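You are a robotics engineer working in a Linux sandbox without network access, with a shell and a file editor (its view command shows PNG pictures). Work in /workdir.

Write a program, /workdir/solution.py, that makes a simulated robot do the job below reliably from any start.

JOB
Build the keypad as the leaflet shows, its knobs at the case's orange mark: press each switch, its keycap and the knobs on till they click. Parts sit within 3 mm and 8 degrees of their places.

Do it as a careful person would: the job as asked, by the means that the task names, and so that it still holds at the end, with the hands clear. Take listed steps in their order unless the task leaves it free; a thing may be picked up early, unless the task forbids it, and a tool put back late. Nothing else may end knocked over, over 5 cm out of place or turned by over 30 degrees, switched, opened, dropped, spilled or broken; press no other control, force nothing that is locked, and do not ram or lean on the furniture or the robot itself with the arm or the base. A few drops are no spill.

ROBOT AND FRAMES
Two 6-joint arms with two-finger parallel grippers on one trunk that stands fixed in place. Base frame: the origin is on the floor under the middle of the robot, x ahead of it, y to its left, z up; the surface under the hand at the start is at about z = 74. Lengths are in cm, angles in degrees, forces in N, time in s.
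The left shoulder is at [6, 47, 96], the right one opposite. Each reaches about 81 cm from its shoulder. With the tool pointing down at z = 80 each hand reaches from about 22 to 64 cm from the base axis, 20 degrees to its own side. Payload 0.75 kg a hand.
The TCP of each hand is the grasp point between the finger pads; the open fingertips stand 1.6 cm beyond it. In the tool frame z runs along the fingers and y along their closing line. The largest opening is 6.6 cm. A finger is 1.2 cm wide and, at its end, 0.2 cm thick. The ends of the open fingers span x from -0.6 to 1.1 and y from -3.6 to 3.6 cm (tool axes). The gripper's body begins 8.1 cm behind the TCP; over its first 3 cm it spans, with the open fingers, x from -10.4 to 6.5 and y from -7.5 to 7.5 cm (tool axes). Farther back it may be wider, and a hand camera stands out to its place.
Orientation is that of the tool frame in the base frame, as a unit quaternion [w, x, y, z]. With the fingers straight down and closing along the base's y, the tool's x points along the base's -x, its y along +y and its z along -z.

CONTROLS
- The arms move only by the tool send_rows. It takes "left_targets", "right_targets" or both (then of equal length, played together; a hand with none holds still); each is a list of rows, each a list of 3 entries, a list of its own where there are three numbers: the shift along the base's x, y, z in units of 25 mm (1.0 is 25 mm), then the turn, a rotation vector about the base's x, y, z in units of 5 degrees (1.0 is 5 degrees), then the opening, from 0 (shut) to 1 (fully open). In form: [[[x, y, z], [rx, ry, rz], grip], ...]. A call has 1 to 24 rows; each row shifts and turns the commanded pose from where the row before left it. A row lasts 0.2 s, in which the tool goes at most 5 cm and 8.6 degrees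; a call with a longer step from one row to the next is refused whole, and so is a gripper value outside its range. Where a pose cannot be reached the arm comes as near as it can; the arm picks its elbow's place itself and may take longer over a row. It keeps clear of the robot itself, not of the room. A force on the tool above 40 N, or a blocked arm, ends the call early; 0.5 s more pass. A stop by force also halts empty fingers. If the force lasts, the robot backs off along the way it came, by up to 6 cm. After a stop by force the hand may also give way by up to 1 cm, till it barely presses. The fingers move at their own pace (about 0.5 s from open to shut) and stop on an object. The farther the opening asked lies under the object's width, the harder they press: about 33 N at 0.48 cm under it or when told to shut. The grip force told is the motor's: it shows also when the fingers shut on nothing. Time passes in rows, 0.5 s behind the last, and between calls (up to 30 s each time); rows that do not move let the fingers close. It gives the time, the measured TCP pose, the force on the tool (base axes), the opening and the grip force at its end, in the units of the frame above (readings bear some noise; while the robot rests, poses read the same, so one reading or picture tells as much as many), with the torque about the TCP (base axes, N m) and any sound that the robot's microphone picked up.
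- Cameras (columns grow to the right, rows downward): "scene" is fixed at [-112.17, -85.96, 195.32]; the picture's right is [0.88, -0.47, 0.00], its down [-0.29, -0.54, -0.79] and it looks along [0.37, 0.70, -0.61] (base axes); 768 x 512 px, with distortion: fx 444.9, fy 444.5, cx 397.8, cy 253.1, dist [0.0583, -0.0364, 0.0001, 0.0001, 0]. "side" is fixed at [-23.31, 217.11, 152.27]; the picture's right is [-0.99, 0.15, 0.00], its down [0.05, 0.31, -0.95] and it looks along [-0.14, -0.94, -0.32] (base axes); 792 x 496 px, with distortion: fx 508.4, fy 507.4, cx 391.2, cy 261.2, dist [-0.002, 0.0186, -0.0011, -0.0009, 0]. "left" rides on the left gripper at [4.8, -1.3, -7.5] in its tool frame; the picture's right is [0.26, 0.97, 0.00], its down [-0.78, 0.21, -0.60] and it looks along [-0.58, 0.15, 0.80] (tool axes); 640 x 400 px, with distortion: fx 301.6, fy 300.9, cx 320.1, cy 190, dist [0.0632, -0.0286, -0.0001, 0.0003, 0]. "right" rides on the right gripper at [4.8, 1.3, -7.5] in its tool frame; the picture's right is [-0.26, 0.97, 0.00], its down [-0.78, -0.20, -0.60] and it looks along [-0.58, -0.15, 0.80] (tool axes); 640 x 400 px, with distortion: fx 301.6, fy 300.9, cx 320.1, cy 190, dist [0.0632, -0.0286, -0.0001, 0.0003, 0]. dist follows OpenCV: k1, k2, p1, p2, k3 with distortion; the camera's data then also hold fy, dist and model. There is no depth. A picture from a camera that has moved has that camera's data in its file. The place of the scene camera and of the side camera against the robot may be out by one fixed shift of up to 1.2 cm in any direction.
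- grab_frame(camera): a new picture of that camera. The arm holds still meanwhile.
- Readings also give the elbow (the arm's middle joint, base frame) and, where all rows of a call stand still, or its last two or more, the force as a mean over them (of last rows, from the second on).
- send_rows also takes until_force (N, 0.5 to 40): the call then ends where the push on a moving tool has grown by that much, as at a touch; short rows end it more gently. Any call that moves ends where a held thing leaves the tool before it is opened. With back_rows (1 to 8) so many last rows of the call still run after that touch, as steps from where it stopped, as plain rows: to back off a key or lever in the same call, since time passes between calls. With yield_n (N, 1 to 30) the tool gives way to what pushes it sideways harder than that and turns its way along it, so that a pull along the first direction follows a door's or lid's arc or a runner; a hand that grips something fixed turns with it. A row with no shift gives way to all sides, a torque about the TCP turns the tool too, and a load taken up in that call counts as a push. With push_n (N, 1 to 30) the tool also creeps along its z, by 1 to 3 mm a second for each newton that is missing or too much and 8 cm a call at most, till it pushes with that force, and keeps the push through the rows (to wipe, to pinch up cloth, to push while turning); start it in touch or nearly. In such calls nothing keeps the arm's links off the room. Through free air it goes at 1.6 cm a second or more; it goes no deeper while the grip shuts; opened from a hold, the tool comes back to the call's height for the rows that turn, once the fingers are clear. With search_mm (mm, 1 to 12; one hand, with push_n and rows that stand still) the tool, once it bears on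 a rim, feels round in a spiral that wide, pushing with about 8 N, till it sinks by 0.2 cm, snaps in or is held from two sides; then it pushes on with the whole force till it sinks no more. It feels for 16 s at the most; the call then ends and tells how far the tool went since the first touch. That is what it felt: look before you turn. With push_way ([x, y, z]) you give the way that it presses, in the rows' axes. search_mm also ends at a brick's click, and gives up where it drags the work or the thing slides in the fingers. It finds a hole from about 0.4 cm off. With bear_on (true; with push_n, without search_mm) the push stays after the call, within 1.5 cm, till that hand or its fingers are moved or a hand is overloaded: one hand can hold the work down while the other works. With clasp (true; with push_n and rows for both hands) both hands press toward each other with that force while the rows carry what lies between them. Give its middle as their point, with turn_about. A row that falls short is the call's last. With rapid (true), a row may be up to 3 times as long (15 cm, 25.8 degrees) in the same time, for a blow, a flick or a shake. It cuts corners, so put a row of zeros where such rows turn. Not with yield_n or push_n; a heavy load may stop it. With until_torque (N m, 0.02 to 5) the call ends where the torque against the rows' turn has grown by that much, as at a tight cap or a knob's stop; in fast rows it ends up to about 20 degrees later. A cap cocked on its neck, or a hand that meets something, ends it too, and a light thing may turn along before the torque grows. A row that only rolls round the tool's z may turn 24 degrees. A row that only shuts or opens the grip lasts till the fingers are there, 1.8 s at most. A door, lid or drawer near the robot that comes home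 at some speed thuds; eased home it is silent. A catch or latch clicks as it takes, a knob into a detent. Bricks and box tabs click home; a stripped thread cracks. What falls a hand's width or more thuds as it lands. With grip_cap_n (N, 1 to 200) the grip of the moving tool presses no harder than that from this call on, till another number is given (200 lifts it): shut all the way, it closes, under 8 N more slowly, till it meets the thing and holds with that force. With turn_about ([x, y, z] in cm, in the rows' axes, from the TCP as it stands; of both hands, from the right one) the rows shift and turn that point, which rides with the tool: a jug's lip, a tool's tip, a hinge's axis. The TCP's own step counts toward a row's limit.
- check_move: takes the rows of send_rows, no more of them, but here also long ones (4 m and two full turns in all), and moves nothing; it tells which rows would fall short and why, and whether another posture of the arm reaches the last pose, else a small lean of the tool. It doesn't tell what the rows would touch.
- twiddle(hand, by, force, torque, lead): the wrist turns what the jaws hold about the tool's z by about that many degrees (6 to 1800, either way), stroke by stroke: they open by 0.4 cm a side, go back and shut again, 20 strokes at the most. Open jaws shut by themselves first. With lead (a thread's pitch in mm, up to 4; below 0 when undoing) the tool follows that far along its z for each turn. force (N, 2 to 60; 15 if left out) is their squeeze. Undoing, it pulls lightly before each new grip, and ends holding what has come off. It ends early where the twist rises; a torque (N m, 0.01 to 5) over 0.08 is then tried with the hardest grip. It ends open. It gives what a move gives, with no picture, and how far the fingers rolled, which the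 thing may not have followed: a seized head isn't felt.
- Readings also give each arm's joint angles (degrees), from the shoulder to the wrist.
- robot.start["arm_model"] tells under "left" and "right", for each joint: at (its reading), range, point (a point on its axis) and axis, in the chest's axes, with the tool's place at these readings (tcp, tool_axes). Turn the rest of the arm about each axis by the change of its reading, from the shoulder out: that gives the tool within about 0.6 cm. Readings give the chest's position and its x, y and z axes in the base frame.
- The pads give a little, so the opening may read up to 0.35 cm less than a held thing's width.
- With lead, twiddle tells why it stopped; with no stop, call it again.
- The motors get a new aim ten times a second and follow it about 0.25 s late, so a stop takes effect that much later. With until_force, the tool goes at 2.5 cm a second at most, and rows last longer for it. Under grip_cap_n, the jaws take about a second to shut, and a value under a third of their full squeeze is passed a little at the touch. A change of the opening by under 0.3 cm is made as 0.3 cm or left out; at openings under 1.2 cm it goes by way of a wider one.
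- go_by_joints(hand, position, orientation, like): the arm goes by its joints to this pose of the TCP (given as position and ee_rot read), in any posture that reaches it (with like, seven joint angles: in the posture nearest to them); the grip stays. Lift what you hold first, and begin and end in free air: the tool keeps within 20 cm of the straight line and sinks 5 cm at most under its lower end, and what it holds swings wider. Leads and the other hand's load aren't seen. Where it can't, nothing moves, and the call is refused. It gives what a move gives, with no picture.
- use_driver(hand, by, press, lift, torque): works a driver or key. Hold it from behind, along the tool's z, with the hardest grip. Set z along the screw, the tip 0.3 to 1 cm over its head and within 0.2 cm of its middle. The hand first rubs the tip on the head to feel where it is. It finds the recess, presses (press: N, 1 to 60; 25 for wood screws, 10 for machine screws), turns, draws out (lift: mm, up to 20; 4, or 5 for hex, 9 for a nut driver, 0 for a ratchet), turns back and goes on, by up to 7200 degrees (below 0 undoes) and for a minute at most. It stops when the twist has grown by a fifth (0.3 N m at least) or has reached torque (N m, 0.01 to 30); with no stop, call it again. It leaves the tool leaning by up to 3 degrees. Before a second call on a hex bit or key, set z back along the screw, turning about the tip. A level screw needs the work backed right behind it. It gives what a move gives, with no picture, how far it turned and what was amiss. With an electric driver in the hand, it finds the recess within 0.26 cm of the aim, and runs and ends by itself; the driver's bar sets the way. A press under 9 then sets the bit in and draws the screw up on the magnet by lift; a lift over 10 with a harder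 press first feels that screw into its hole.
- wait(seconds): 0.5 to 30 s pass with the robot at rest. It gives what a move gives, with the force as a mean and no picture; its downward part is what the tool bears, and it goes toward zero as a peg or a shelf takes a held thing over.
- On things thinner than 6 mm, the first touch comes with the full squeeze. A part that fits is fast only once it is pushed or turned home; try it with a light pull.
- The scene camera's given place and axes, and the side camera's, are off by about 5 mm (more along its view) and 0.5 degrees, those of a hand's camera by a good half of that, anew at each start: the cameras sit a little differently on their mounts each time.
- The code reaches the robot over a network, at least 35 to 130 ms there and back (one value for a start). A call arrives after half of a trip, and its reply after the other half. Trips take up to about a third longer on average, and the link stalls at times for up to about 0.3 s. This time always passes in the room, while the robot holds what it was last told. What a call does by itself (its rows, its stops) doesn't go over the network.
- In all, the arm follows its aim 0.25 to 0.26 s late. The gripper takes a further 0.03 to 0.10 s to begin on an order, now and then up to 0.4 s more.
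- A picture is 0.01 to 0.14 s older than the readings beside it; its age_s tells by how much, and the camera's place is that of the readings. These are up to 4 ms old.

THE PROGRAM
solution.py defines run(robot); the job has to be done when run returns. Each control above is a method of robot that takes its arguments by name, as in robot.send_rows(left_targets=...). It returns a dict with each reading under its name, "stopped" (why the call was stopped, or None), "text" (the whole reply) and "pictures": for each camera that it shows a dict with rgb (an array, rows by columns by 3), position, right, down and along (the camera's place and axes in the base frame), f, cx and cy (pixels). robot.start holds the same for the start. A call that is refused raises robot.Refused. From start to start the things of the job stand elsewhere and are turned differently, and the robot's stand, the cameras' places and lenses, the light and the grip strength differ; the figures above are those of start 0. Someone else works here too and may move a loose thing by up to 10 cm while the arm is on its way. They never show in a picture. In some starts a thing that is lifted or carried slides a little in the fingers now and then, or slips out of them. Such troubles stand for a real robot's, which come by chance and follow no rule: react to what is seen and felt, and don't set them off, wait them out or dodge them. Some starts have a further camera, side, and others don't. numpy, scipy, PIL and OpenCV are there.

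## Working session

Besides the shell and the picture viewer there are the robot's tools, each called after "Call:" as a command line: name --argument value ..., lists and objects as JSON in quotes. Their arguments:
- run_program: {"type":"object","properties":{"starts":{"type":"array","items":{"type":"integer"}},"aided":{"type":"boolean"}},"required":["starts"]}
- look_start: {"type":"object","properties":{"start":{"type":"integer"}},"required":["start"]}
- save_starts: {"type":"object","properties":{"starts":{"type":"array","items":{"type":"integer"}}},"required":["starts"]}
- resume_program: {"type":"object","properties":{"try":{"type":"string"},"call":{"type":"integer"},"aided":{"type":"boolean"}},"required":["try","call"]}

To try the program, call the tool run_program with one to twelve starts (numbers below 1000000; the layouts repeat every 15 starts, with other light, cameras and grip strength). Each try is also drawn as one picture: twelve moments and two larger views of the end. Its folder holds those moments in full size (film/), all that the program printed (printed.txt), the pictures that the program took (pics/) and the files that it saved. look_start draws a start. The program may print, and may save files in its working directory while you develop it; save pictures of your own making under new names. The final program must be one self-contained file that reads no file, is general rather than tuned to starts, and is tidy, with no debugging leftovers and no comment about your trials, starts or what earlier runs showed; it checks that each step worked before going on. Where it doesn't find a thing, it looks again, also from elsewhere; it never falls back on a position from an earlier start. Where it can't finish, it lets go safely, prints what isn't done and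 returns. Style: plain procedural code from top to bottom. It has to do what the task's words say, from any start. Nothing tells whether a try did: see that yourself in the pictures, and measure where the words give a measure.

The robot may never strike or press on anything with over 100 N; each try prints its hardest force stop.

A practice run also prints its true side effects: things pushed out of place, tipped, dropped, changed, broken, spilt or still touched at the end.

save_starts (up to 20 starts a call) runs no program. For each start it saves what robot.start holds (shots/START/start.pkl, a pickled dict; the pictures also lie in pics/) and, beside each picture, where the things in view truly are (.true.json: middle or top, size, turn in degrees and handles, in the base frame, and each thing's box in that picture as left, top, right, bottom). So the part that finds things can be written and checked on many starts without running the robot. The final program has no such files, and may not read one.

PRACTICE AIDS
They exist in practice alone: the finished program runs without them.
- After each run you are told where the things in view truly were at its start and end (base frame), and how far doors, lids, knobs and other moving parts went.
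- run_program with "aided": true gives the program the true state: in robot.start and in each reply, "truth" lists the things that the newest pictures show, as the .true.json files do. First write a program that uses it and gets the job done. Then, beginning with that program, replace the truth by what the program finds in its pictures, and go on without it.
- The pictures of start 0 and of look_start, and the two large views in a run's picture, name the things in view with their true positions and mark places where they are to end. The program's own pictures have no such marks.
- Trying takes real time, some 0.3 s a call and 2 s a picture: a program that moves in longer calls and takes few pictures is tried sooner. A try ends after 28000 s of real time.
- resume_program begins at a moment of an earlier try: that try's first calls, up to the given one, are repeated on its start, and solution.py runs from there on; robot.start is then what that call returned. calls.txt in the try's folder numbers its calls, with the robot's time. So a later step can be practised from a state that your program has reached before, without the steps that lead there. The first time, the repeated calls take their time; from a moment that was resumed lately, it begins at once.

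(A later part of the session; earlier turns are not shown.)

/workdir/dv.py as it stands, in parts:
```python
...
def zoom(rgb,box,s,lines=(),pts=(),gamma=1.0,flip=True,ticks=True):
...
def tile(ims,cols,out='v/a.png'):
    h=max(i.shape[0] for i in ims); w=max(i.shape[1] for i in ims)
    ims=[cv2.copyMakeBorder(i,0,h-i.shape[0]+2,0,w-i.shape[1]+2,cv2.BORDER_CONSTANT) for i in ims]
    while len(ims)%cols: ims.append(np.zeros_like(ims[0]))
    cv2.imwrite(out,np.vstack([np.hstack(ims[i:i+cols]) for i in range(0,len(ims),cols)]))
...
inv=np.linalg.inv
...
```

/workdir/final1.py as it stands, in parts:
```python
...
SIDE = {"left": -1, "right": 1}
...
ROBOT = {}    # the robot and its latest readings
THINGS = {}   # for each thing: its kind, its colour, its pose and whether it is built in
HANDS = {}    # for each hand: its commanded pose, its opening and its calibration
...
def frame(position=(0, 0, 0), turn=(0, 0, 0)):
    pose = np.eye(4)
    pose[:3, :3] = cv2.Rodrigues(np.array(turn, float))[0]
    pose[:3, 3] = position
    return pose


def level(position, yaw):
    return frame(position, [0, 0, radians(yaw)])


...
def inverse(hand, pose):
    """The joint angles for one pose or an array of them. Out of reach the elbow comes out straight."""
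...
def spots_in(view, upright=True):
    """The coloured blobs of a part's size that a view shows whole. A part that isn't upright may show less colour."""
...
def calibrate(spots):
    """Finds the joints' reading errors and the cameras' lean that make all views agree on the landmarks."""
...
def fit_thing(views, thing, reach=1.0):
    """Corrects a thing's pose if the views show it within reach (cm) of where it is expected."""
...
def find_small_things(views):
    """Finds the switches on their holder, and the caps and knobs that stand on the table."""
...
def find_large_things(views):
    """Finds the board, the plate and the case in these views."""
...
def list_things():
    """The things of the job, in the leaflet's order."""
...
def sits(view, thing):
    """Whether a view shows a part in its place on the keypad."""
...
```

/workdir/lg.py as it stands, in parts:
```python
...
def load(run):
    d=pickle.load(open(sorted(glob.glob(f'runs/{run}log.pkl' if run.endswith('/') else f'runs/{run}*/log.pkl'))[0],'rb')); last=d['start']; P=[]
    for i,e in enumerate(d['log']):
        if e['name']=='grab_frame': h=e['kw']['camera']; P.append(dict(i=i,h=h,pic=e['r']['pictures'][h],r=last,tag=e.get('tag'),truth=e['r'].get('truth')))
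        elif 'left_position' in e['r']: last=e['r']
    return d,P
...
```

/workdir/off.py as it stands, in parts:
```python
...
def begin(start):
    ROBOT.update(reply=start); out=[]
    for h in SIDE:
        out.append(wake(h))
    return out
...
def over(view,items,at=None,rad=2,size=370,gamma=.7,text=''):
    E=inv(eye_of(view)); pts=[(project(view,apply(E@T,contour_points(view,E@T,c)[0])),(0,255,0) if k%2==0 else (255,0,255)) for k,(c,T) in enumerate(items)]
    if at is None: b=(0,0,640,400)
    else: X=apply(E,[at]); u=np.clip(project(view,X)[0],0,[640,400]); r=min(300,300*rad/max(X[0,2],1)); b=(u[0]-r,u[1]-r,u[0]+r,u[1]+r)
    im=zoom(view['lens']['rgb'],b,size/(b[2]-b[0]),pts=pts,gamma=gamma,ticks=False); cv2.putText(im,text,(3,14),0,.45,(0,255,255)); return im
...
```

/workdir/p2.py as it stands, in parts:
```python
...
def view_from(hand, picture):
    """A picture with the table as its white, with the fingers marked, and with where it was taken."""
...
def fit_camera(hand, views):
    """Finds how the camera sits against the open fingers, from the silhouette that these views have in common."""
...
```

Call:
run_program --starts '[100,101,102,103,104,105,106,107,108,110,112,113]'

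```text
start 100: the program ran to its end; ended at 1257 s after 792 calls; force stops 0; side effects: none; picture: runs/046_start100/film.png
truly, at the start (base frame, cm): keypad case middle [46.3, 3.5, 75.1], turned 147.0 degrees; keypad board middle [52.1, 31.5, 76.7], turned -104.0 degrees; switch plate middle [59.9, 29.7, 76.0], turned -104.0 degrees; red key switch middle [62.5, -23.9, 75.6], turned -89.0 degrees; yellow key switch middle [62.2, -13.1, 75.6], turned -89.0 degrees; green key switch middle [62.5, -27.5, 75.6], turned -89.0 degrees; blue key switch middle [62.3, -16.7, 75.6], turned -89.0 degrees; purple key switch middle [62.4, -20.3, 75.6], turned -89.0 degrees; red keycap middle [56.6, -14.4, 74.5], turned -65.0 degrees; yellow keycap middle [49.5, -18.8, 74.5], turned -26.0 degrees; green keycap middle [47.2, -12.8, 74.5], turned -138.0 degrees; blue keycap middle [45.5, -31.8, 74.5], turned 161.0 degrees; purple keycap middle [51.1, -24.9, 74.5], turned 70.0 degrees; brass knob middle [56.9, -8.3, 74.8], turned -128.0 degrees; brass knob middle [44.9, -22.1, 74.8], turned 122.0 degrees; plate rest middle [56.0, 30.6, 74.9], turned -104.0 degrees
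truly, at the end (base frame, cm): keypad case middle [33.9, -2.0, 75.1], turned 135.0 degrees; keypad board middle [33.9, -1.9, 76.4], turned 135.0 degrees; switch plate middle [33.9, -1.9, 75.9], turned 135.0 degrees; red key switch middle [39.2, -7.1, 76.4], turned 45.0 degrees; yellow key switch middle [37.6, -5.6, 76.4], turned 47.0 degrees; green key switch middle [36.0, -4.0, 76.4], turned 45.0 degrees; blue key switch middle [34.5, -2.5, 76.4], turned 45.0 degrees; purple key switch middle [32.9, -0.9, 76.4], turned 45.0 degrees; red keycap middle [39.2, -7.1, 77.5], turned 45.0 degrees; yellow keycap middle [37.6, -5.6, 77.5], turned 45.0 degrees; green keycap middle [36.0, -4.0, 77.5], turned -135.0 degrees; blue keycap middle [34.5, -2.5, 77.5], turned 135.0 degrees; purple keycap middle [32.9, -0.9, 77.5], turned 135.0 degrees; brass knob middle [30.8, 1.2, 77.2], turned -22.0 degrees; brass knob middle [28.6, 3.3, 77.2], turned 78.0 degrees; gold thumb nut middle [46.0, 65.0, 74.6], turned -90.0 degrees
The keypad is built.

start 101: the program ran to its end; ended at 1257 s after 766 calls; force stops 0; side effects: none; picture: runs/046_start101/film.png
truly, at the start (base frame, cm): keypad case middle [52.7, 14.5, 75.1], turned 165.0 degrees; keypad board middle [40.2, 35.2, 76.7], turned -96.0 degrees; switch plate middle [48.2, 34.3, 76.0], turned -96.0 degrees; red key switch middle [60.2, -22.4, 75.6], turned -86.0 degrees; yellow key switch middle [59.6, -11.6, 75.6], turned -86.0 degrees; green key switch middle [60.5, -26.0, 75.6], turned -86.0 degrees; blue key switch middle [59.8, -15.2, 75.6], turned -86.0 degrees; purple key switch middle [60.0, -18.8, 75.6], turned -86.0 degrees; red keycap middle [37.5, -6.9, 74.5], turned -173.0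 degrees; yellow keycap middle [46.9, -19.7, 74.5], turned 107.0 degrees; green keycap middle [55.1, 5.8, 74.5], turned 128.0 degrees; blue keycap middle [61.9, -31.8, 74.5], turned 113.0 degrees; brass knob middle [40.2, 1.7, 74.8], turned -9.0 degrees; brass knob middle [41.2, -14.3, 74.8], turned -11.0 degrees; switch holder middle [60.0, -18.8, 74.4], turned -86.0 degrees; plate rest middle [44.2, 34.7, 74.9], turned -96.0 degrees
truly, at the end (base frame, cm): keypad case middle [28.0, 3.9, 75.1], turned -100.0 degrees; keypad board middle [28.0, 3.8, 76.4], turned -100.0 degrees; switch plate middle [28.0, 3.8, 75.9], turned -100.0 degrees; purple key switch middle [27.8, 2.5, 76.4], turned -10.0 degrees; red keycap middle [29.3, 11.1, 77.5], turned 170.0 degrees; yellow keycap middle [28.9, 9.0, 77.5], turned 80.0 degrees; green keycap middle [28.5, 6.8, 77.5], turned -100.0 degrees; blue keycap middle [28.2, 4.6, 77.5], turned 170.0 degrees; purple keycap middle [27.8, 2.5, 77.5], turned 170.0 degrees; brass knob middle [26.8, -3.5, 77.2], turned -78.0 degrees; brass knob middle [27.3, -0.5, 77.2], turned 45.0 degrees; plate rest middle [44.2, 34.7, 74.9], turned -96.0 degrees; gold thumb nut middle [46.0, 70.0, 74.6], turned -90.0 degrees; lithium cell middle [53.8, 67.3, 77.6], turned -90.0 degrees; lithium cell middle [59.2, 67.3, 77.6], turned -90.0 degrees; lithium cell middle [53.8, 72.5, 77.6], turned -90.0 degrees
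The keypad is built.

start 102: the program ran to its end; ended at 1518 s after 924 calls; force stops 0; side effects: none; picture: runs/046_start102/film.png
truly, at the start (base frame, cm): keypad case middle [43.1, -1.0, 75.1], turned -7.0 degrees; keypad board middle [51.2, 21.1, 76.7], turned -100.0 degrees; switch plate middle [59.0, 19.8, 76.0], turned -100.0 degrees; red key switch middle [62.5, -24.2, 75.6], turned -97.0 degrees; yellow key switch middle [63.9, -13.5, 75.6], turned -97.0 degrees; green key switch middle [62.1, -27.8, 75.6], turned -97.0 degrees; blue key switch middle [63.4, -17.1, 75.6], turned -97.0 degrees; purple key switch middle [63.0, -20.6, 75.6], turned -97.0 degrees; red keycap middle [44.8, -25.1, 74.5], turned 114.0 degrees; yellow keycap middle [55.5, -21.1, 74.5], turned 42.0 degrees; green keycap middle [57.1, -8.1, 74.5], turned -134.0 degrees; blue keycap middle [56.3, -28.2, 74.5], turned 95.0 degrees; purple keycap middle [54.6, -14.2, 74.5], turned 3.0 degrees; brass knob middle [46.5, -18.8, 74.8], turned -127.0 degrees; brass knob middle [39.3, -22.6, 74.8], turned 84.0 degrees; switch holder middle [63.0, -20.6, 74.4], turned -97.0 degrees
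truly, at the end (base frame, cm): keypad case middle [35.5, -3.1, 75.1], turned -49.0 degrees; keypad board middle [35.5, -3.1, 76.4], turned -49.0 degrees; switch plate middle [35.5, -3.1, 75.9], turned -49.0 degrees; red key switch middle [30.7, 2.5, 76.4], turned 41.0 degrees; yellow key switch middle [32.1, 0.8, 76.4], turned 41.0 degrees; green key switch middle [33.6, -0.8, 76.4], turned -49.0 degrees; blue key switch middle [35.0, -2.5, 76.4], turned 41.0 degrees; purple key switch middle [36.5, -4.1, 76.4], turned 41.0 degrees; red keycap middle [30.7, 2.5, 77.5], turned 42.0 degrees; yellow keycap middle [32.1, 0.8, 77.5], turned 131.0 degrees; green keycap middle [33.6, -0.8, 77.5], turned -49.0 degrees; blue keycap middle [35.0, -2.5, 77.5], turned -139.0 degrees; purple keycap middle [36.5, -4.1, 77.5], turned 131.0 degrees; brass knob middle [40.4, -8.7, 77.2], turned -56.0 degrees; brass knob middle [38.4, -6.4, 77.2], turned -12.0 degrees; lithium cell middle [53.8, 57.3, 77.6], turned -90.0 degrees
A step failed: the green switch doesn't sit in its place
The keypad is built.

start 103: the program ran to its end; ended at 1482 s after 867 calls; force stops 0; side effects: none; picture: runs/046_start103/film.png
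truly, at the start (base frame, cm): keypad case middle [48.1, 13.2, 75.1], turned -157.0 degrees; keypad board middle [52.1, 35.1, 76.7], turned -83.0 degrees; switch plate middle [60.1, 36.0, 76.0], turned -83.0 degrees; red key switch middle [63.7, -23.3, 75.6], turned -80.0 degrees; yellow key switch middle [61.8, -12.7, 75.6], turned -80.0 degrees; green key switch middle [64.4, -26.8, 75.6], turned -80.0 degrees; blue key switch middle [62.4, -16.2, 75.6], turned -80.0 degrees; purple key switch middle [63.1, -19.8, 75.6], turned -80.0 degrees; red keycap middle [46.5, -14.9, 74.5], turned -161.0 degrees; yellow keycap middle [51.8, -22.6, 74.5], turned 94.0 degrees; green keycap middle [57.1, 1.1, 74.5], turned 81.0 degrees; blue keycap middle [37.4, -26.7, 74.5], turned 109.0 degrees; purple keycap middle [56.5, -21.1, 74.5], turned -105.0 degrees; brass knob middle [40.1, -3.2, 74.8], turned 64.0 degrees; brass knob middle [36.1, -16.6, 74.8], turned 66.0 degrees
truly, at the end (base frame, cm): keypad case middle [29.8, -1.7, 75.1], turned -86.0 degrees; keypad board middle [29.8, -1.7, 76.4], turned -86.0 degrees; switch plate middle [29.7, -1.7, 75.9], turned -86.0 degrees; green key switch middle [29.6, 1.3, 76.4], turned 4.0 degrees; blue key switch middle [29.7, -0.9, 76.4], turned 4.0 degrees; purple key switch middle [29.9, -3.1, 76.4], turned -176.0 degrees; red keycap middle [29.2, 5.7, 77.5], turned -177.0 degrees; yellow keycap middle [29.4, 3.5, 77.5], turned -176.0 degrees; green keycap middle [29.6, 1.3, 77.5], turned 95.0 degrees; blue keycap middle [29.7, -0.9, 77.5], turned 4.0 degrees; brass knob middle [30.1, -6.1, 77.2], turned 101.0 degrees; plate rest middle [56.1, 35.6, 74.9], turned -83.0 degrees; gold thumb nut middle [46.0, 70.0, 74.6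], turned -90.0 degrees; lithium cell middle [53.8, 67.3, 77.6], turned -90.0 degrees; lithium cell middle [59.2, 67.3, 77.6], turned -90.0 degrees; lithium cell middle [53.8, 72.5, 77.6], turned -90.0 degrees
The keypad is built.

start 104: the program ran to its end; ended at 1170 s after 738 calls; force stops 0; side effects: none; picture: runs/046_start104/film.png
truly, at the start (base frame, cm): keypad case middle [50.3, 6.9, 75.1], turned -4.0 degrees; keypad board middle [49.5, 37.1, 76.7], turned -101.0 degrees; switch plate middle [57.4, 35.6, 76.0], turned -101.0 degrees; red key switch middle [58.7, -23.5, 75.6], turned -80.0 degrees; yellow key switch middle [56.9, -12.8, 75.6], turned -80.0 degrees; green key switch middle [59.3, -27.0, 75.6], turned -80.0 degrees; blue key switch middle [57.5, -16.4, 75.6], turned -80.0 degrees; purple key switch middle [58.1, -19.9, 75.6], turned -80.0 degrees; red keycap middle [43.3, -2.7, 74.5], turned -167.0 degrees; yellow keycap middle [43.8, -24.5, 74.5], turned 1.0 degrees; green keycap middle [52.7, -3.9, 74.5], turned 38.0 degrees; blue keycap middle [62.2, -35.4, 74.5], turned 27.0 degrees; purple keycap middle [50.2, -18.8, 74.5], turned 77.0 degrees; brass knob middle [49.5, -13.9, 74.8], turned 172.0 degrees; brass knob middle [40.9, -9.1, 74.8], turned 175.0 degrees; switch holder middle [58.1, -19.9, 74.4], turned -80.0 degrees
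truly, at the end (base frame, cm): keypad case middle [31.3, 0.8, 75.1], turned 92.0 degrees; keypad board middle [31.3, 0.8, 76.4], turned 92.0 degrees; switch plate middle [31.3, 0.8, 75.9], turned 92.0 degrees; brass knob middle [31.2, 5.2, 77.2], turned -112.0 degrees; brass knob middle [31.1, 8.2, 77.2], turned 147.0 degrees; plate rest middle [53.4, 36.4, 74.9], turned -101.0 degrees; gold thumb nut middle [46.0, 70.0, 74.6], turned -90.0 degrees; lithium cell middle [53.8, 67.3, 77.6], turned -90.0 degrees; lithium cell middle [59.2, 67.3, 77.6], turned -90.0 degrees; lithium cell middle [53.8, 72.5, 77.6], turned -90.0 degrees; switch holder middle [57.9, -20.0, 74.4], turned -81.0 degrees; cell block middle [56.5, 72.5, 74.8], turned -90.0 degrees; lithium cell middle [59.2, 72.5, 77.6], turned -90.0 degrees; lithium cell middle [53.8, 77.7, 77.6], turned -90.0 degrees
The keypad is built.

start 105: the program ran to its end; ended at 1570 s after 930 calls; force stops 0; side effects: none; picture: runs/046_start105/film.png
truly, at the start (base frame, cm): keypad case middle [50.3, 6.7, 75.1], turned -123.0 degrees; keypad board middle [42.5, 31.4, 76.7], turned -112.0 degrees; switch plate middle [50.0, 28.4, 76.0], turned -112.0 degrees; red key switch middle [60.4, -20.0, 75.6], turned -95.0 degrees; yellow key switch middle [61.3, -9.3, 75.6], turned -95.0 degrees; green key switch middle [60.1, -23.6, 75.6], turned -95.0 degrees; blue key switch middle [61.0, -12.9, 75.6], turned -95.0 degrees; purple key switch middle [60.7, -16.4, 75.6], turned -95.0 degrees; red keycap middle [47.4, -10.3, 74.5], turned 129.0 degrees; yellow keycap middle [51.5, -11.9, 74.5], turned 167.0 degrees; blue keycap middle [54.3, -23.0, 74.5], turned 54.0 degrees;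 purple keycap middle [45.8, -17.0, 74.5], turned -3.0 degrees; brass knob middle [34.6, -15.3, 74.8], turned -86.0 degrees; brass knob middle [36.2, -21.8, 74.8], turned -85.0 degrees; switch holder middle [60.7, -16.4, 74.4], turned -95.0 degrees; plate rest middle [46.2, 29.9, 74.9], turned -112.0 degrees
truly, at the end (base frame, cm): keypad case middle [33.1, -2.1, 75.1], turned -40.0 degrees; keypad board middle [33.4, -2.4, 76.7], turned -40.0 degrees; switch plate middle [33.4, -2.4, 76.3], turned -40.0 degrees; red key switch middle [27.8, 2.3, 76.5], turned 50.0 degrees; yellow key switch middle [29.5, 0.9, 76.6], turned 51.0 degrees; green key switch middle [31.1, -0.5, 76.6], turned 50.0 degrees; blue key switch middle [32.8, -1.9, 76.7], turned 50.0 degrees; purple key switch middle [34.5, -3.3, 76.8], turned 50.0 degrees; red keycap middle [27.7, 2.4, 77.5], turned -130.0 degrees; yellow keycap middle [29.4, 1.0, 77.6], turned -130.0 degrees; green keycap middle [31.1, -0.5, 77.7], turned 140.0 degrees; plate rest middle [46.3, 29.9, 74.9], turned -112.0 degrees; gold thumb nut middle [46.0, 70.0, 74.6], turned -90.0 degrees; lithium cell middle [53.8, 67.3, 77.6], turned -90.0 degrees; lithium cell middle [59.2, 67.3, 77.6], turned -90.0 degrees; lithium cell middle [53.8, 72.5, 77.6], turned -90.0 degrees
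A step failed: the green cap isn't where it was
The keypad is built.

start 106: the program ran to its end; ended at 1277 s after 806 calls; force stops 0; side effects: none; picture: runs/046_start106/film.png
truly, at the start (base frame, cm): keypad case middle [55.5, 2.9, 75.1], turned -140.0 degrees; keypad board middle [56.4, 24.7, 76.7], turned -84.0 degrees; switch plate middle [64.3, 25.5, 76.0], turned -84.0 degrees; red key switch middle [57.1, -30.3, 75.6], turned -102.0 degrees; green key switch middle [56.4, -33.8, 75.6], turned -102.0 degrees; blue key switch middle [58.6, -23.2, 75.6], turned -102.0 degrees; purple key switch middle [57.9, -26.7, 75.6], turned -102.0 degrees; yellow keycap middle [45.5, -19.6, 74.5], turned -68.0 degrees; green keycap middle [52.5, -10.1, 74.5], turned -111.0 degrees; blue keycap middle [36.3, -33.1, 74.5], turned 96.0 degrees; purple keycap middle [42.7, -25.4, 74.5], turned -96.0 degrees; brass knob middle [47.1, -26.3, 74.8], turned 28.0 degrees; switch holder middle [57.9, -26.7, 74.4], turned -102.0 degrees; plate rest middle [60.4, 25.1, 74.9], turned -84.0 degrees
truly, at the end (base frame, cm): keypad case middle [35.4, -6.4, 75.1], turned -46.0 degrees; keypad board middle [35.4, -6.4, 76.4], turned -46.0 degrees; switch plate middle [35.4, -6.4, 75.9], turned -46.0 degrees; blue keycap middle [34.8, -5.8, 77.5], turned -136.0 degrees; brass knob middle [38.4, -9.6, 77.2], turned -150.0 degrees; brass knob middle [40.5, -11.7, 77.2], turned -48.0 degrees; gold thumb nut middle [46.0, 65.0, 74.6], turned -90.0 degrees; lithium cell middle [53.8, 62.3, 77.6], turned -90.0 degrees; lithium cell middle [53.8, 67.5, 77.6], turned -90.0 degrees; switch holder middle [57.6, -26.9, 74.4], turned -103.0 degrees;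 lithium cell middle [59.2, 62.3, 77.6], turned -90.0 degrees; plate rest middle [60.4, 25.1, 74.9], turned -84.0 degrees; cell block middle [56.5, 67.5, 74.8], turned -90.0 degrees; lithium cell middle [59.2, 67.5, 77.6], turned -90.0 degrees; lithium cell middle [53.8, 72.7, 77.6], turned -90.0 degrees; lithium cell middle [59.2, 72.7, 77.6], turned -90.0 degrees
A step failed: stopped in row 14 (left hand): the held thing left the tool; the commanded pose is now the measured one
The keypad is built.

start 107: the program ran to its end; ended at 1429 s after 909 calls; force stops 0; side effects: none; picture: runs/046_start107/film.png
truly, at the start (base frame, cm): keypad case middle [45.5, 9.4, 75.1], turned 164.0 degrees; keypad board middle [39.2, 29.9, 76.7], turned -117.0 degrees; switch plate middle [46.3, 26.3, 76.0], turned -117.0 degrees; red key switch middle [62.4, -20.8, 75.6], turned -83.0 degrees; yellow key switch middle [61.2, -10.1, 75.6], turned -83.0 degrees; green key switch middle [62.8, -24.4, 75.6], turned -83.0 degrees; blue key switch middle [61.6, -13.7, 75.6], turned -83.0 degrees; purple key switch middle [62.0, -17.3, 75.6], turned -83.0 degrees; red keycap middle [46.4, -10.8, 74.5], turned 117.0 degrees; yellow keycap middle [40.6, -14.3, 74.5], turned 93.0 degrees; green keycap middle [55.0, -1.7, 74.5], turned 137.0 degrees; blue keycap middle [53.4, -34.9, 74.5], turned 6.0 degrees; purple keycap middle [52.7, -18.2, 74.5], turned -65.0 degrees; brass knob middle [47.4, -5.9, 74.8], turned -122.0 degrees; brass knob middle [29.5, -14.1, 74.8], turned 138.0 degrees; plate rest middle [42.8, 28.1, 74.9], turned -117.0 degrees
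truly, at the end (base frame, cm): keypad case middle [31.0, 0.1, 75.1], turned 129.0 degrees; keypad board middle [31.0, 0.2, 76.4], turned 129.0 degrees; switch plate middle [31.0, 0.2, 75.9], turned 129.0 degrees; red key switch middle [35.7, -5.6, 76.4], turned -141.0 degrees; yellow key switch middle [34.3, -3.9, 76.4], turned 39.0 degrees; green key switch middle [32.9, -2.2, 76.4], turned 38.0 degrees; blue key switch middle [31.5, -0.5, 76.4], turned 38.0 degrees; purple key switch middle [30.2, 1.3, 76.4], turned 38.0 degrees; red keycap middle [35.7, -5.6, 77.5], turned 129.0 degrees; yellow keycap middle [34.3, -3.9, 77.5], turned 38.0 degrees; green keycap middle [32.9, -2.2, 77.5], turned -51.0 degrees; blue keycap middle [31.5, -0.5, 77.5], turned 39.0 degrees; purple keycap middle [30.2, 1.3, 77.5], turned -51.0 degrees; brass knob middle [26.4, 5.9, 77.2], turned -50.0 degrees; brass knob middle [28.3, 3.6, 77.2], turned 45.0 degrees; plate rest middle [42.8, 28.1, 74.9], turned -117.0 degrees
A step failed: the yellow cap isn't where it was
The keypad is built.

start 108: the program ran to its end; ended at 1250 s after 774 calls; force stops 0; side effects: none; picture: runs/046_start108/film.png
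truly, at the start (base frame, cm): keypad case middle [50.0, 12.3, 75.1], turned -28.0 degrees; keypad board middle [36.4, 30.2, 76.7], turned -56.0 degrees; switch plate middle [43.0, 34.8, 76.0], turned -56.0 degrees; red key switch middle [60.2, -20.7, 75.6], turned -93.0 degrees; yellow key switch middle [60.7, -10.0, 75.6], turned -93.0 degrees; green key switch middle [60.0, -24.3, 75.6], turned -93.0 degrees; blue key switch middle [60.5, -13.6, 75.6], turned -93.0 degrees; purple key switch middle [60.4, -17.2, 75.6], turned -93.0 degrees; red keycap middle [47.4, -9.6, 74.5], turned 98.0 degrees; yellow keycap middle [44.8, -21.3, 74.5], turned 103.0 degrees; green keycap middle [58.2, 0.3, 74.5], turned 110.0 degrees; blue keycap middle [47.1, -16.8, 74.5], turned -82.0 degrees; purple keycap middle [39.8, -19.3, 74.5], turned -73.0 degrees; brass knob middle [47.2, -4.1, 74.8], turned -9.0 degrees; brass knob middle [38.9, -4.3, 74.8], turned -19.0 degrees; switch holder middle [60.4, -17.2, 74.4], turned -93.0 degrees
truly, at the end (base frame, cm): keypad case middle [30.5, -3.5, 75.1], turned 68.0 degrees; keypad board middle [30.5, -3.5, 76.4], turned 67.0 degrees; switch plate middle [30.5, -3.5, 75.9], turned 68.0 degrees; blue key switch middle [30.2, -4.2, 76.4], turned 158.0 degrees; purple key switch middle [31.0, -2.2, 76.4], turned 157.0 degrees; red keycap middle [27.7, -10.3, 77.5], turned -22.0 degrees; yellow keycap middle [28.5, -8.3, 77.5], turned 157.0 degrees; green keycap middle [29.3, -6.2, 77.5], turned -23.0 degrees; brass knob middle [33.3, 3.4, 77.2], turned 13.0 degrees; brass knob middle [32.2, 0.6, 77.2], turned 152.0 degrees; plate rest middle [39.7, 32.5, 74.9], turned -56.0 degrees; gold thumb nut middle [46.0, 70.0, 74.6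], turned -90.0 degrees; lithium cell middle [53.8, 67.3, 77.6], turned -90.0 degrees; lithium cell middle [59.2, 67.3, 77.6], turned -90.0 degrees; lithium cell middle [53.8, 72.5, 77.6], turned -90.0 degrees; cell block middle [56.5, 72.5, 74.8], turned -90.0 degrees
The keypad is built.

start 110: the program ran to its end; ended at 1494 s after 887 calls; force stops 0; side effects: none; picture: runs/046_start110/film.png
truly, at the start (base frame, cm): keypad case middle [52.5, 3.6, 75.1], turned -15.0 degrees; keypad board middle [50.5, 28.1, 76.7], turned -72.0 degrees; switch plate middle [58.1, 30.5, 76.0], turned -72.0 degrees; red key switch middle [60.0, -24.8, 75.6], turned -102.0 degrees; yellow key switch middle [62.2, -14.2, 75.6], turned -102.0 degrees; green key switch middle [59.2, -28.3, 75.6], turned -102.0 degrees; blue key switch middle [61.4, -17.8, 75.6], turned -102.0 degrees; purple key switch middle [60.7, -21.3, 75.6], turned -102.0 degrees; red keycap middle [44.2, -6.0, 74.5], turned 4.0 degrees; yellow keycap middle [43.1, -21.8, 74.5], turned -59.0 degrees; green keycap middle [61.0, -5.8, 74.5], turned -68.0 degrees; blue keycap middle [49.5, -29.5, 74.5], turned -40.0 degrees; purple keycap middle [51.9, -21.3, 74.5], turned 123.0 degrees; brass knob middle [53.7, -15.4, 74.8], turned -92.0 degrees; brass knob middle [39.8, -15.7, 74.8], turned 132.0 degrees; plate rest middle [54.3, 29.3, 74.9], turned -72.0 degrees
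truly, at the end (base frame, cm): keypad case middle [38.6, 3.2, 75.1], turned 33.0 degrees; keypad board middle [38.6, 3.2, 76.4], turned 33.0 degrees; switch plate middle [38.6, 3.2, 75.9], turned 33.0 degrees; red key switch middle [32.4, -0.8, 76.4], turned -57.0 degrees; yellow key switch middle [34.2, 0.4, 76.4], turned -58.0 degrees; green key switch middle [36.1, 1.6, 76.4], turned -57.0 degrees; blue key switch middle [37.9, 2.8, 76.4], turned -57.0 degrees; purple key switch middle [39.8, 4.0, 76.4], turned -57.0 degrees; red keycap middle [32.4, -0.8, 77.5], turned -57.0 degrees; yellow keycap middle [34.2, 0.4, 77.5], turned 123.0 degrees; green keycap middle [36.1, 1.6, 77.5], turned 33.0 degrees; blue keycap middle [37.9, 2.8, 77.5], turned -147.0 degrees; purple keycap middle [39.8, 4.0, 77.5], turned -147.0 degrees; brass knob middle [42.3, 5.6, 77.2], turned -135.0 degrees; brass knob middle [44.8, 7.2, 77.2], turned 45.0 degrees; gold thumb nut middle [46.0, 65.0, 74.6], turned -90.0 degrees
A step failed: the red cap isn't where it was
The keypad is built.

start 112: the program ran to its end; ended at 2375 s after 1420 calls; force stops 0; side effects: none; picture: runs/046_start112/film.png
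truly, at the start (base frame, cm): keypad case middle [51.0, 18.0, 75.1], turned 89.0 degrees; keypad board middle [46.5, 42.3, 76.7], turned -97.0 degrees; switch plate middle [54.4, 41.4, 76.0], turned -97.0 degrees; red key switch middle [58.1, -2.1, 75.6], turned -96.0 degrees; yellow key switch middle [59.2, 8.6, 75.6], turned -96.0 degrees; green key switch middle [57.7, -5.7, 75.6], turned -96.0 degrees; blue key switch middle [58.9, 5.0, 75.6], turned -96.0 degrees; purple key switch middle [58.5, 1.4, 75.6], turned -96.0 degrees; red keycap middle [45.1, -2.9, 74.5], turned -95.0 degrees; yellow keycap middle [36.6, -9.8, 74.5], turned -40.0 degrees; green keycap middle [40.6, 4.8, 74.5], turned 72.0 degrees; blue keycap middle [53.4, -15.4, 74.5], turned 144.0 degrees; purple keycap middle [40.9, -6.4, 74.5], turned -128.0 degrees; brass knob middle [31.3, -3.7, 74.8], turned -163.0 degrees; brass knob middle [43.6, -10.5, 74.8], turned 12.0 degrees; switch holder middle [58.5, 1.4, 74.4], turned -96.0 degrees
truly, at the end (base frame, cm): keypad case middle [34.5, 4.7, 75.1], turned -176.0 degrees; keypad board middle [34.5, 4.7, 76.4], turned -176.0 degrees; switch plate middle [34.5, 4.7, 75.9], turned -176.0 degrees; red key switch middle [41.9, 5.2, 76.4], turned -175.0 degrees; yellow key switch middle [39.7, 5.1, 76.4], turned -85.0 degrees; green key switch middle [37.5, 4.9, 76.4], turned -86.0 degrees; blue key switch middle [35.3, 4.8, 76.4], turned 94.0 degrees; purple key switch middle [33.1, 4.6, 76.4], turned 93.0 degrees; red keycap middle [41.9, 5.2, 77.5], turned 4.0 degrees; yellow keycap middle [39.7, 5.1, 77.5], turned 4.0 degrees; green keycap middle [37.5, 4.9, 77.5], turned 94.0 degrees; blue keycap middle [35.3, 4.8, 77.5], turned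 95.0 degrees; purple keycap middle [33.1, 4.6, 77.5], turned -85.0 degrees; brass knob middle [30.1, 4.4, 77.2], turned -7.0 degrees; brass knob middle [27.2, 4.2, 77.2], turned 121.0 degrees; plate rest middle [50.4, 41.9, 74.9], turned -97.0 degrees
A step failed: stopped in row 8 (right hand): the held thing left the tool; the commanded pose is now the measured one
A step failed: stopped in row 14 (left hand): the held thing left the tool; the commanded pose is now the measured one
A step failed: the left hand can't get down to its place
A step failed: stopped in row 13 (left hand): the held thing left the tool; the commanded pose is now the measured one
The keypad is built.

start 113: the program ran to its end; ended at 1589 s after 966 calls; force stops 0; side effects: none; picture: runs/046_start113/film.png
truly, at the start (base frame, cm): keypad case middle [51.7, 8.7, 75.1], turned -57.0 degrees; keypad board middle [43.8, 34.1, 76.7], turned -65.0 degrees; switch plate middle [51.0, 37.5, 76.0], turned -65.0 degrees; red key switch middle [60.0, -16.3, 75.6], turned -81.0 degrees; yellow key switch middle [58.4, -5.6, 75.6], turned -81.0 degrees; green key switch middle [60.6, -19.9, 75.6], turned -81.0 degrees; blue key switch middle [58.9, -9.2, 75.6], turned -81.0 degrees; purple key switch middle [59.5, -12.8, 75.6], turned -81.0 degrees; red keycap middle [33.4, 1.8, 74.5], turned 9.0 degrees; yellow keycap middle [35.8, -15.0, 74.5], turned -97.0 degrees; green keycap middle [49.7, -5.5, 74.5], turned -121.0 degrees; blue keycap middle [62.0, -26.8, 74.5], turned -165.0 degrees; purple keycap middle [51.5, -22.7, 74.5], turned -97.0 degrees; brass knob middle [40.7, -8.8, 74.8], turned -166.0 degrees; brass knob middle [28.5, -16.9, 74.8], turned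 129.0 degrees; switch holder middle [59.5, -12.8, 74.4], turned -81.0 degrees
truly, at the end (base frame, cm): keypad case middle [30.1, 0.7, 75.1], turned -79.0 degrees; keypad board middle [30.1, 0.7, 76.4], turned -79.0 degrees; switch plate middle [30.1, 0.7, 75.9], turned -79.0 degrees; red key switch middle [28.7, 8.0, 76.4], turned 10.0 degrees; yellow key switch middle [29.1, 5.8, 76.4], turned -79.0 degrees; green key switch middle [29.5, 3.7, 76.4], turned 11.0 degrees; blue key switch middle [29.9, 1.5, 76.4], turned 11.0 degrees; purple key switch middle [30.3, -0.7, 76.4], turned 11.0 degrees; red keycap middle [28.7, 8.0, 77.5], turned -169.0 degrees; yellow keycap middle [29.1, 5.8, 77.5], turned 101.0 degrees; green keycap middle [29.5, 3.7, 77.5], turned -79.0 degrees; blue keycap middle [29.9, 1.5, 77.5], turned -79.0 degrees; purple keycap middle [30.3, -0.7, 77.5], turned 11.0 degrees; brass knob middle [31.4, -6.6, 77.2], turned -140.0 degrees; brass knob middle [30.9, -3.6, 77.2], turned 4.0 degrees; plate rest middle [47.4, 35.8, 74.9], turned -65.0 degrees
A step failed: the yellow switch doesn't go in
The keypad is built.
```

```bash
cd /workdir; ls runs/046_start105/pics | grep png | tr '\n' ' ' | sed 's/.png//g; s/_right/r/g; s/_left/l/g'; tail -45 runs/046_start105/calls.txt | awk '{printf "%s:%s:%s ",$1,$2,substr($4,1,1)}'
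```

```text
000l 000r 000_scene 000_side 007l 010l 014l 018l 021l 025l 029l 032l 036l 039l 043l 047l 050l 054l 059r 063r 067r 070r 074r 077r 081r 085r 088r 092r 096r 099r 103r 106r 111r 121r 131r 140l 147l 157l 162l 168l 182l 185l 192l 202l 206l 212l 226l 234r 263r 271r 284r 289r 305r 311r 334r 341r 355r 360r 376r 382r 398r 406r 425r 431r 446r 453r 487r 495r 514r 519r 535r 541r 557r 564r 576r 582r 597r 602r 611r 618r 631r 637r 653r 659r 674r 679r 690l 693l 696l 699l 702l 705l 708l 712r 715r 719r 722r 725r 728r 731r 736r 740r 745r 752r 767r 773r 793r 797r 802r 807r 816r 823r 840r 845r 854r 860r 875r 882r 891r 898r 918r 923r 933r 939r 955r 960r 969r 975r 990r 886:1499.2:s 887:1500.4:s 888:1501.6:s 889:1502.8:s 890:1506.3:s 891:1507.9:s 892:1509.9:s 893:1511.0:w 894:1511.1:g 895:1513.4:s 896:1516.8:s 897:1519.7:s 898:1520.8:w 899:1520.9:g 900:1522.3:s 901:1523.5:s 902:1524.8:s 903:1526.0:s 904:1527.2:s 905:1529.5:s 906:1530.5:s 907:1531.7:w 908:1531.7:g 909:1535.6:s 910:1537.6:s 911:1541.1:s 912:1543.1:s 913:1544.2:w 914:1544.4:g 915:1545.8:s 916:1547.0:s 917:1548.4:s 918:1549.6:s 919:1550.8:s 920:1552.0:s 921:1553.2:s 922:1554.4:s 923:1555.7:s 924:1558.9:s 925:1560.5:s 926:1562.5:s 927:1563.6:w 928:1563.7:g 929:1566.0:s 930:1569.8:s 
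```

```bash
cd /workdir && cat > pp.py <<'E'
# python pp.py RUN cols width id id ... : raw pictures of a run
import sys,glob,cv2,numpy as np
from dv import zoom,tile
ims=[]
for i in sys.argv[4:]:
    f=glob.glob(f'runs/{sys.argv[1]}/pics/{int(i):03d}_*.png')[0]
    im=zoom(cv2.imread(f)[...,::-1].copy(),(0,0,640,400),int(sys.argv[3])/int(sys.argv[2])/640,gamma=.75,ticks=False); cv2.putText(im,i,(4,16),0,.5,(0,255,255)); ims.append(im)
tile(ims,int(sys.argv[2]))
E
mv pp.py raw.py; python raw.py 046_start105 3 1800 140 168 182 212 226 234 263 311 990
```

```text
(no output)
```

View /workdir/v/a.png

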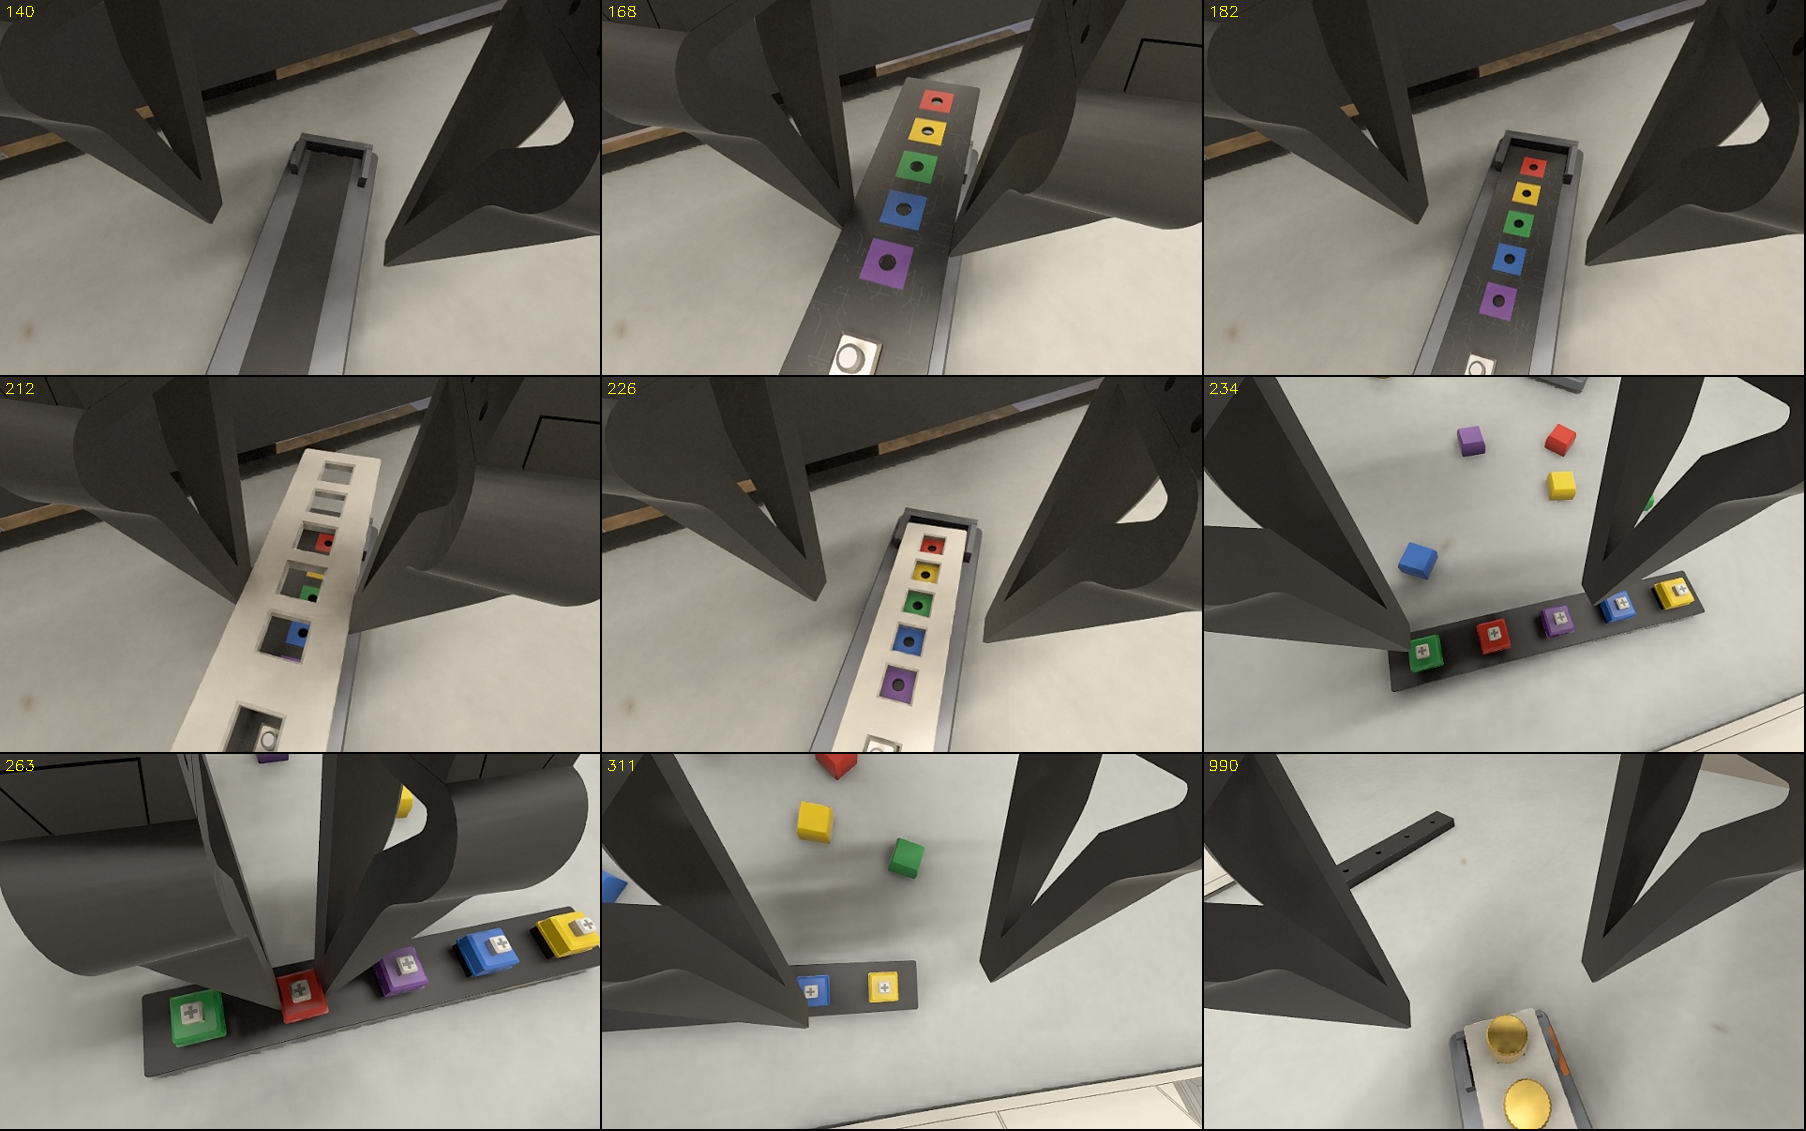

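```bash
cd /workdir && cat > rawv.py <<'E'
# views of a final-build run, rebuilt from its picture files
import off,json,os
from off import *
def load_run(run):
    begin(pickle.load(open('shots/0/start.pkl','rb'))); list_things(); ROBOT['sounds']=[]; ROBOT['rounds']=0
    F={int(os.path.basename(f)[:3]) if os.path.basename(f)[3]=='_' else int(os.path.basename(f)[:4]):f for f in glob.glob(f'runs/{run}/pics/*t.png')}
    def V(i,width=6.59):
        f=F[i]; h='left' if 'left' in f else 'right'; p=json.load(open(f[:-3]+'json')); p['rgb']=cv2.imread(f)[...,::-1].copy()
        if 'f' not in p: print(p.keys())
        eye=frame(p['position']); eye[:3,:3]=Rotation.from_matrix(np.transpose([p[k] for k in ('right','down','along')])).as_matrix()
        j=inverse(h,eye@inv(HANDS[h]['told'])); off.read_joints=lambda hand:j; ROBOT['reply']={h+'_gripper_width':width}
        return view_from(h,p)
    ids=sorted(F)[1:29]; views=[]
    for h in SIDE: fit_camera(h,[V(i) for i in ids if h in F[i]][:7])
    views=[V(i) for i in ids]; calibrate([s for v in views for s in spots_in(v)]); find_small_things(views); find_large_things(views)
    return V
ims=[]
def nn(*a,**k):
    s=k.pop('show',None); print(a,{x:np.round(y,2) for x,y in k.items()})
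    if s: ims.append(over(s[0],[(s[1],s[2])],None,size=800,text=str(a[:2])))
E
cat > t54.py <<'E'
from rawv import *
V=load_run('046_start105'); off.note=nn
case,board=THINGS['case'],THINGS['board']; print(case['pose'][:3,3],board['pose'][:3,3])
case['pose']=level(case['pose'][:3,3]+[33.1-50.3,-2.1-6.7,0],-40)
fit_thing([V(131)],case); fit_thing([V(131)],case); ims.pop(0); fit_thing([V(140)],case); print(case['pose'][:3,3])
board['built']=True; v=V(182); print(sits(v,board)); fit_thing([v],case); print(sits(v,board))
tile(ims[:4],2)
E
python t54.py | sed 's/np.float64//g; s/array//g; s/np.int64//g'
```

```text
[50.9   6.39 73.98] [43.24 31.12 75.8 ]
('fit', 'case', np.True_) {'n': (117), 'sup': (1.0), 'moved': ([-0.01,  0.02,  0.12]), 'yaw': (-0.51), 'tilt': (0.05)}
('fit', 'case', np.True_) {'n': (117), 'sup': (1.0), 'moved': ([ 0.02, -0.02,  0.02]), 'yaw': (-0.03), 'tilt': (0.02)}
('fit', 'case', np.True_) {'n': (178), 'sup': (0.99), 'moved': ([ 0.11, -0.02, -0.08]), 'yaw': (0.08), 'tilt': (0.02)}
[33.82 -2.44 74.04]
('home', 'board') {'n': (308), 'sup': (0.99), 'd': ([ 0.16, -0.07, -0.01, -0.04, -0.45, -0.04]), 'far': (0.19)}
True
('fit', 'case', np.True_) {'n': (388), 'sup': (0.95), 'moved': ([ 0.1 , -0.16,  0.01]), 'yaw': (-0.02), 'tilt': (0.4)}
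('home', 'board') {'n': (308), 'sup': (0.99), 'd': ([ 0.  , -0.01,  0.01, -0.04, -0.38,  0.02]), 'far': (0.07)}
True
```

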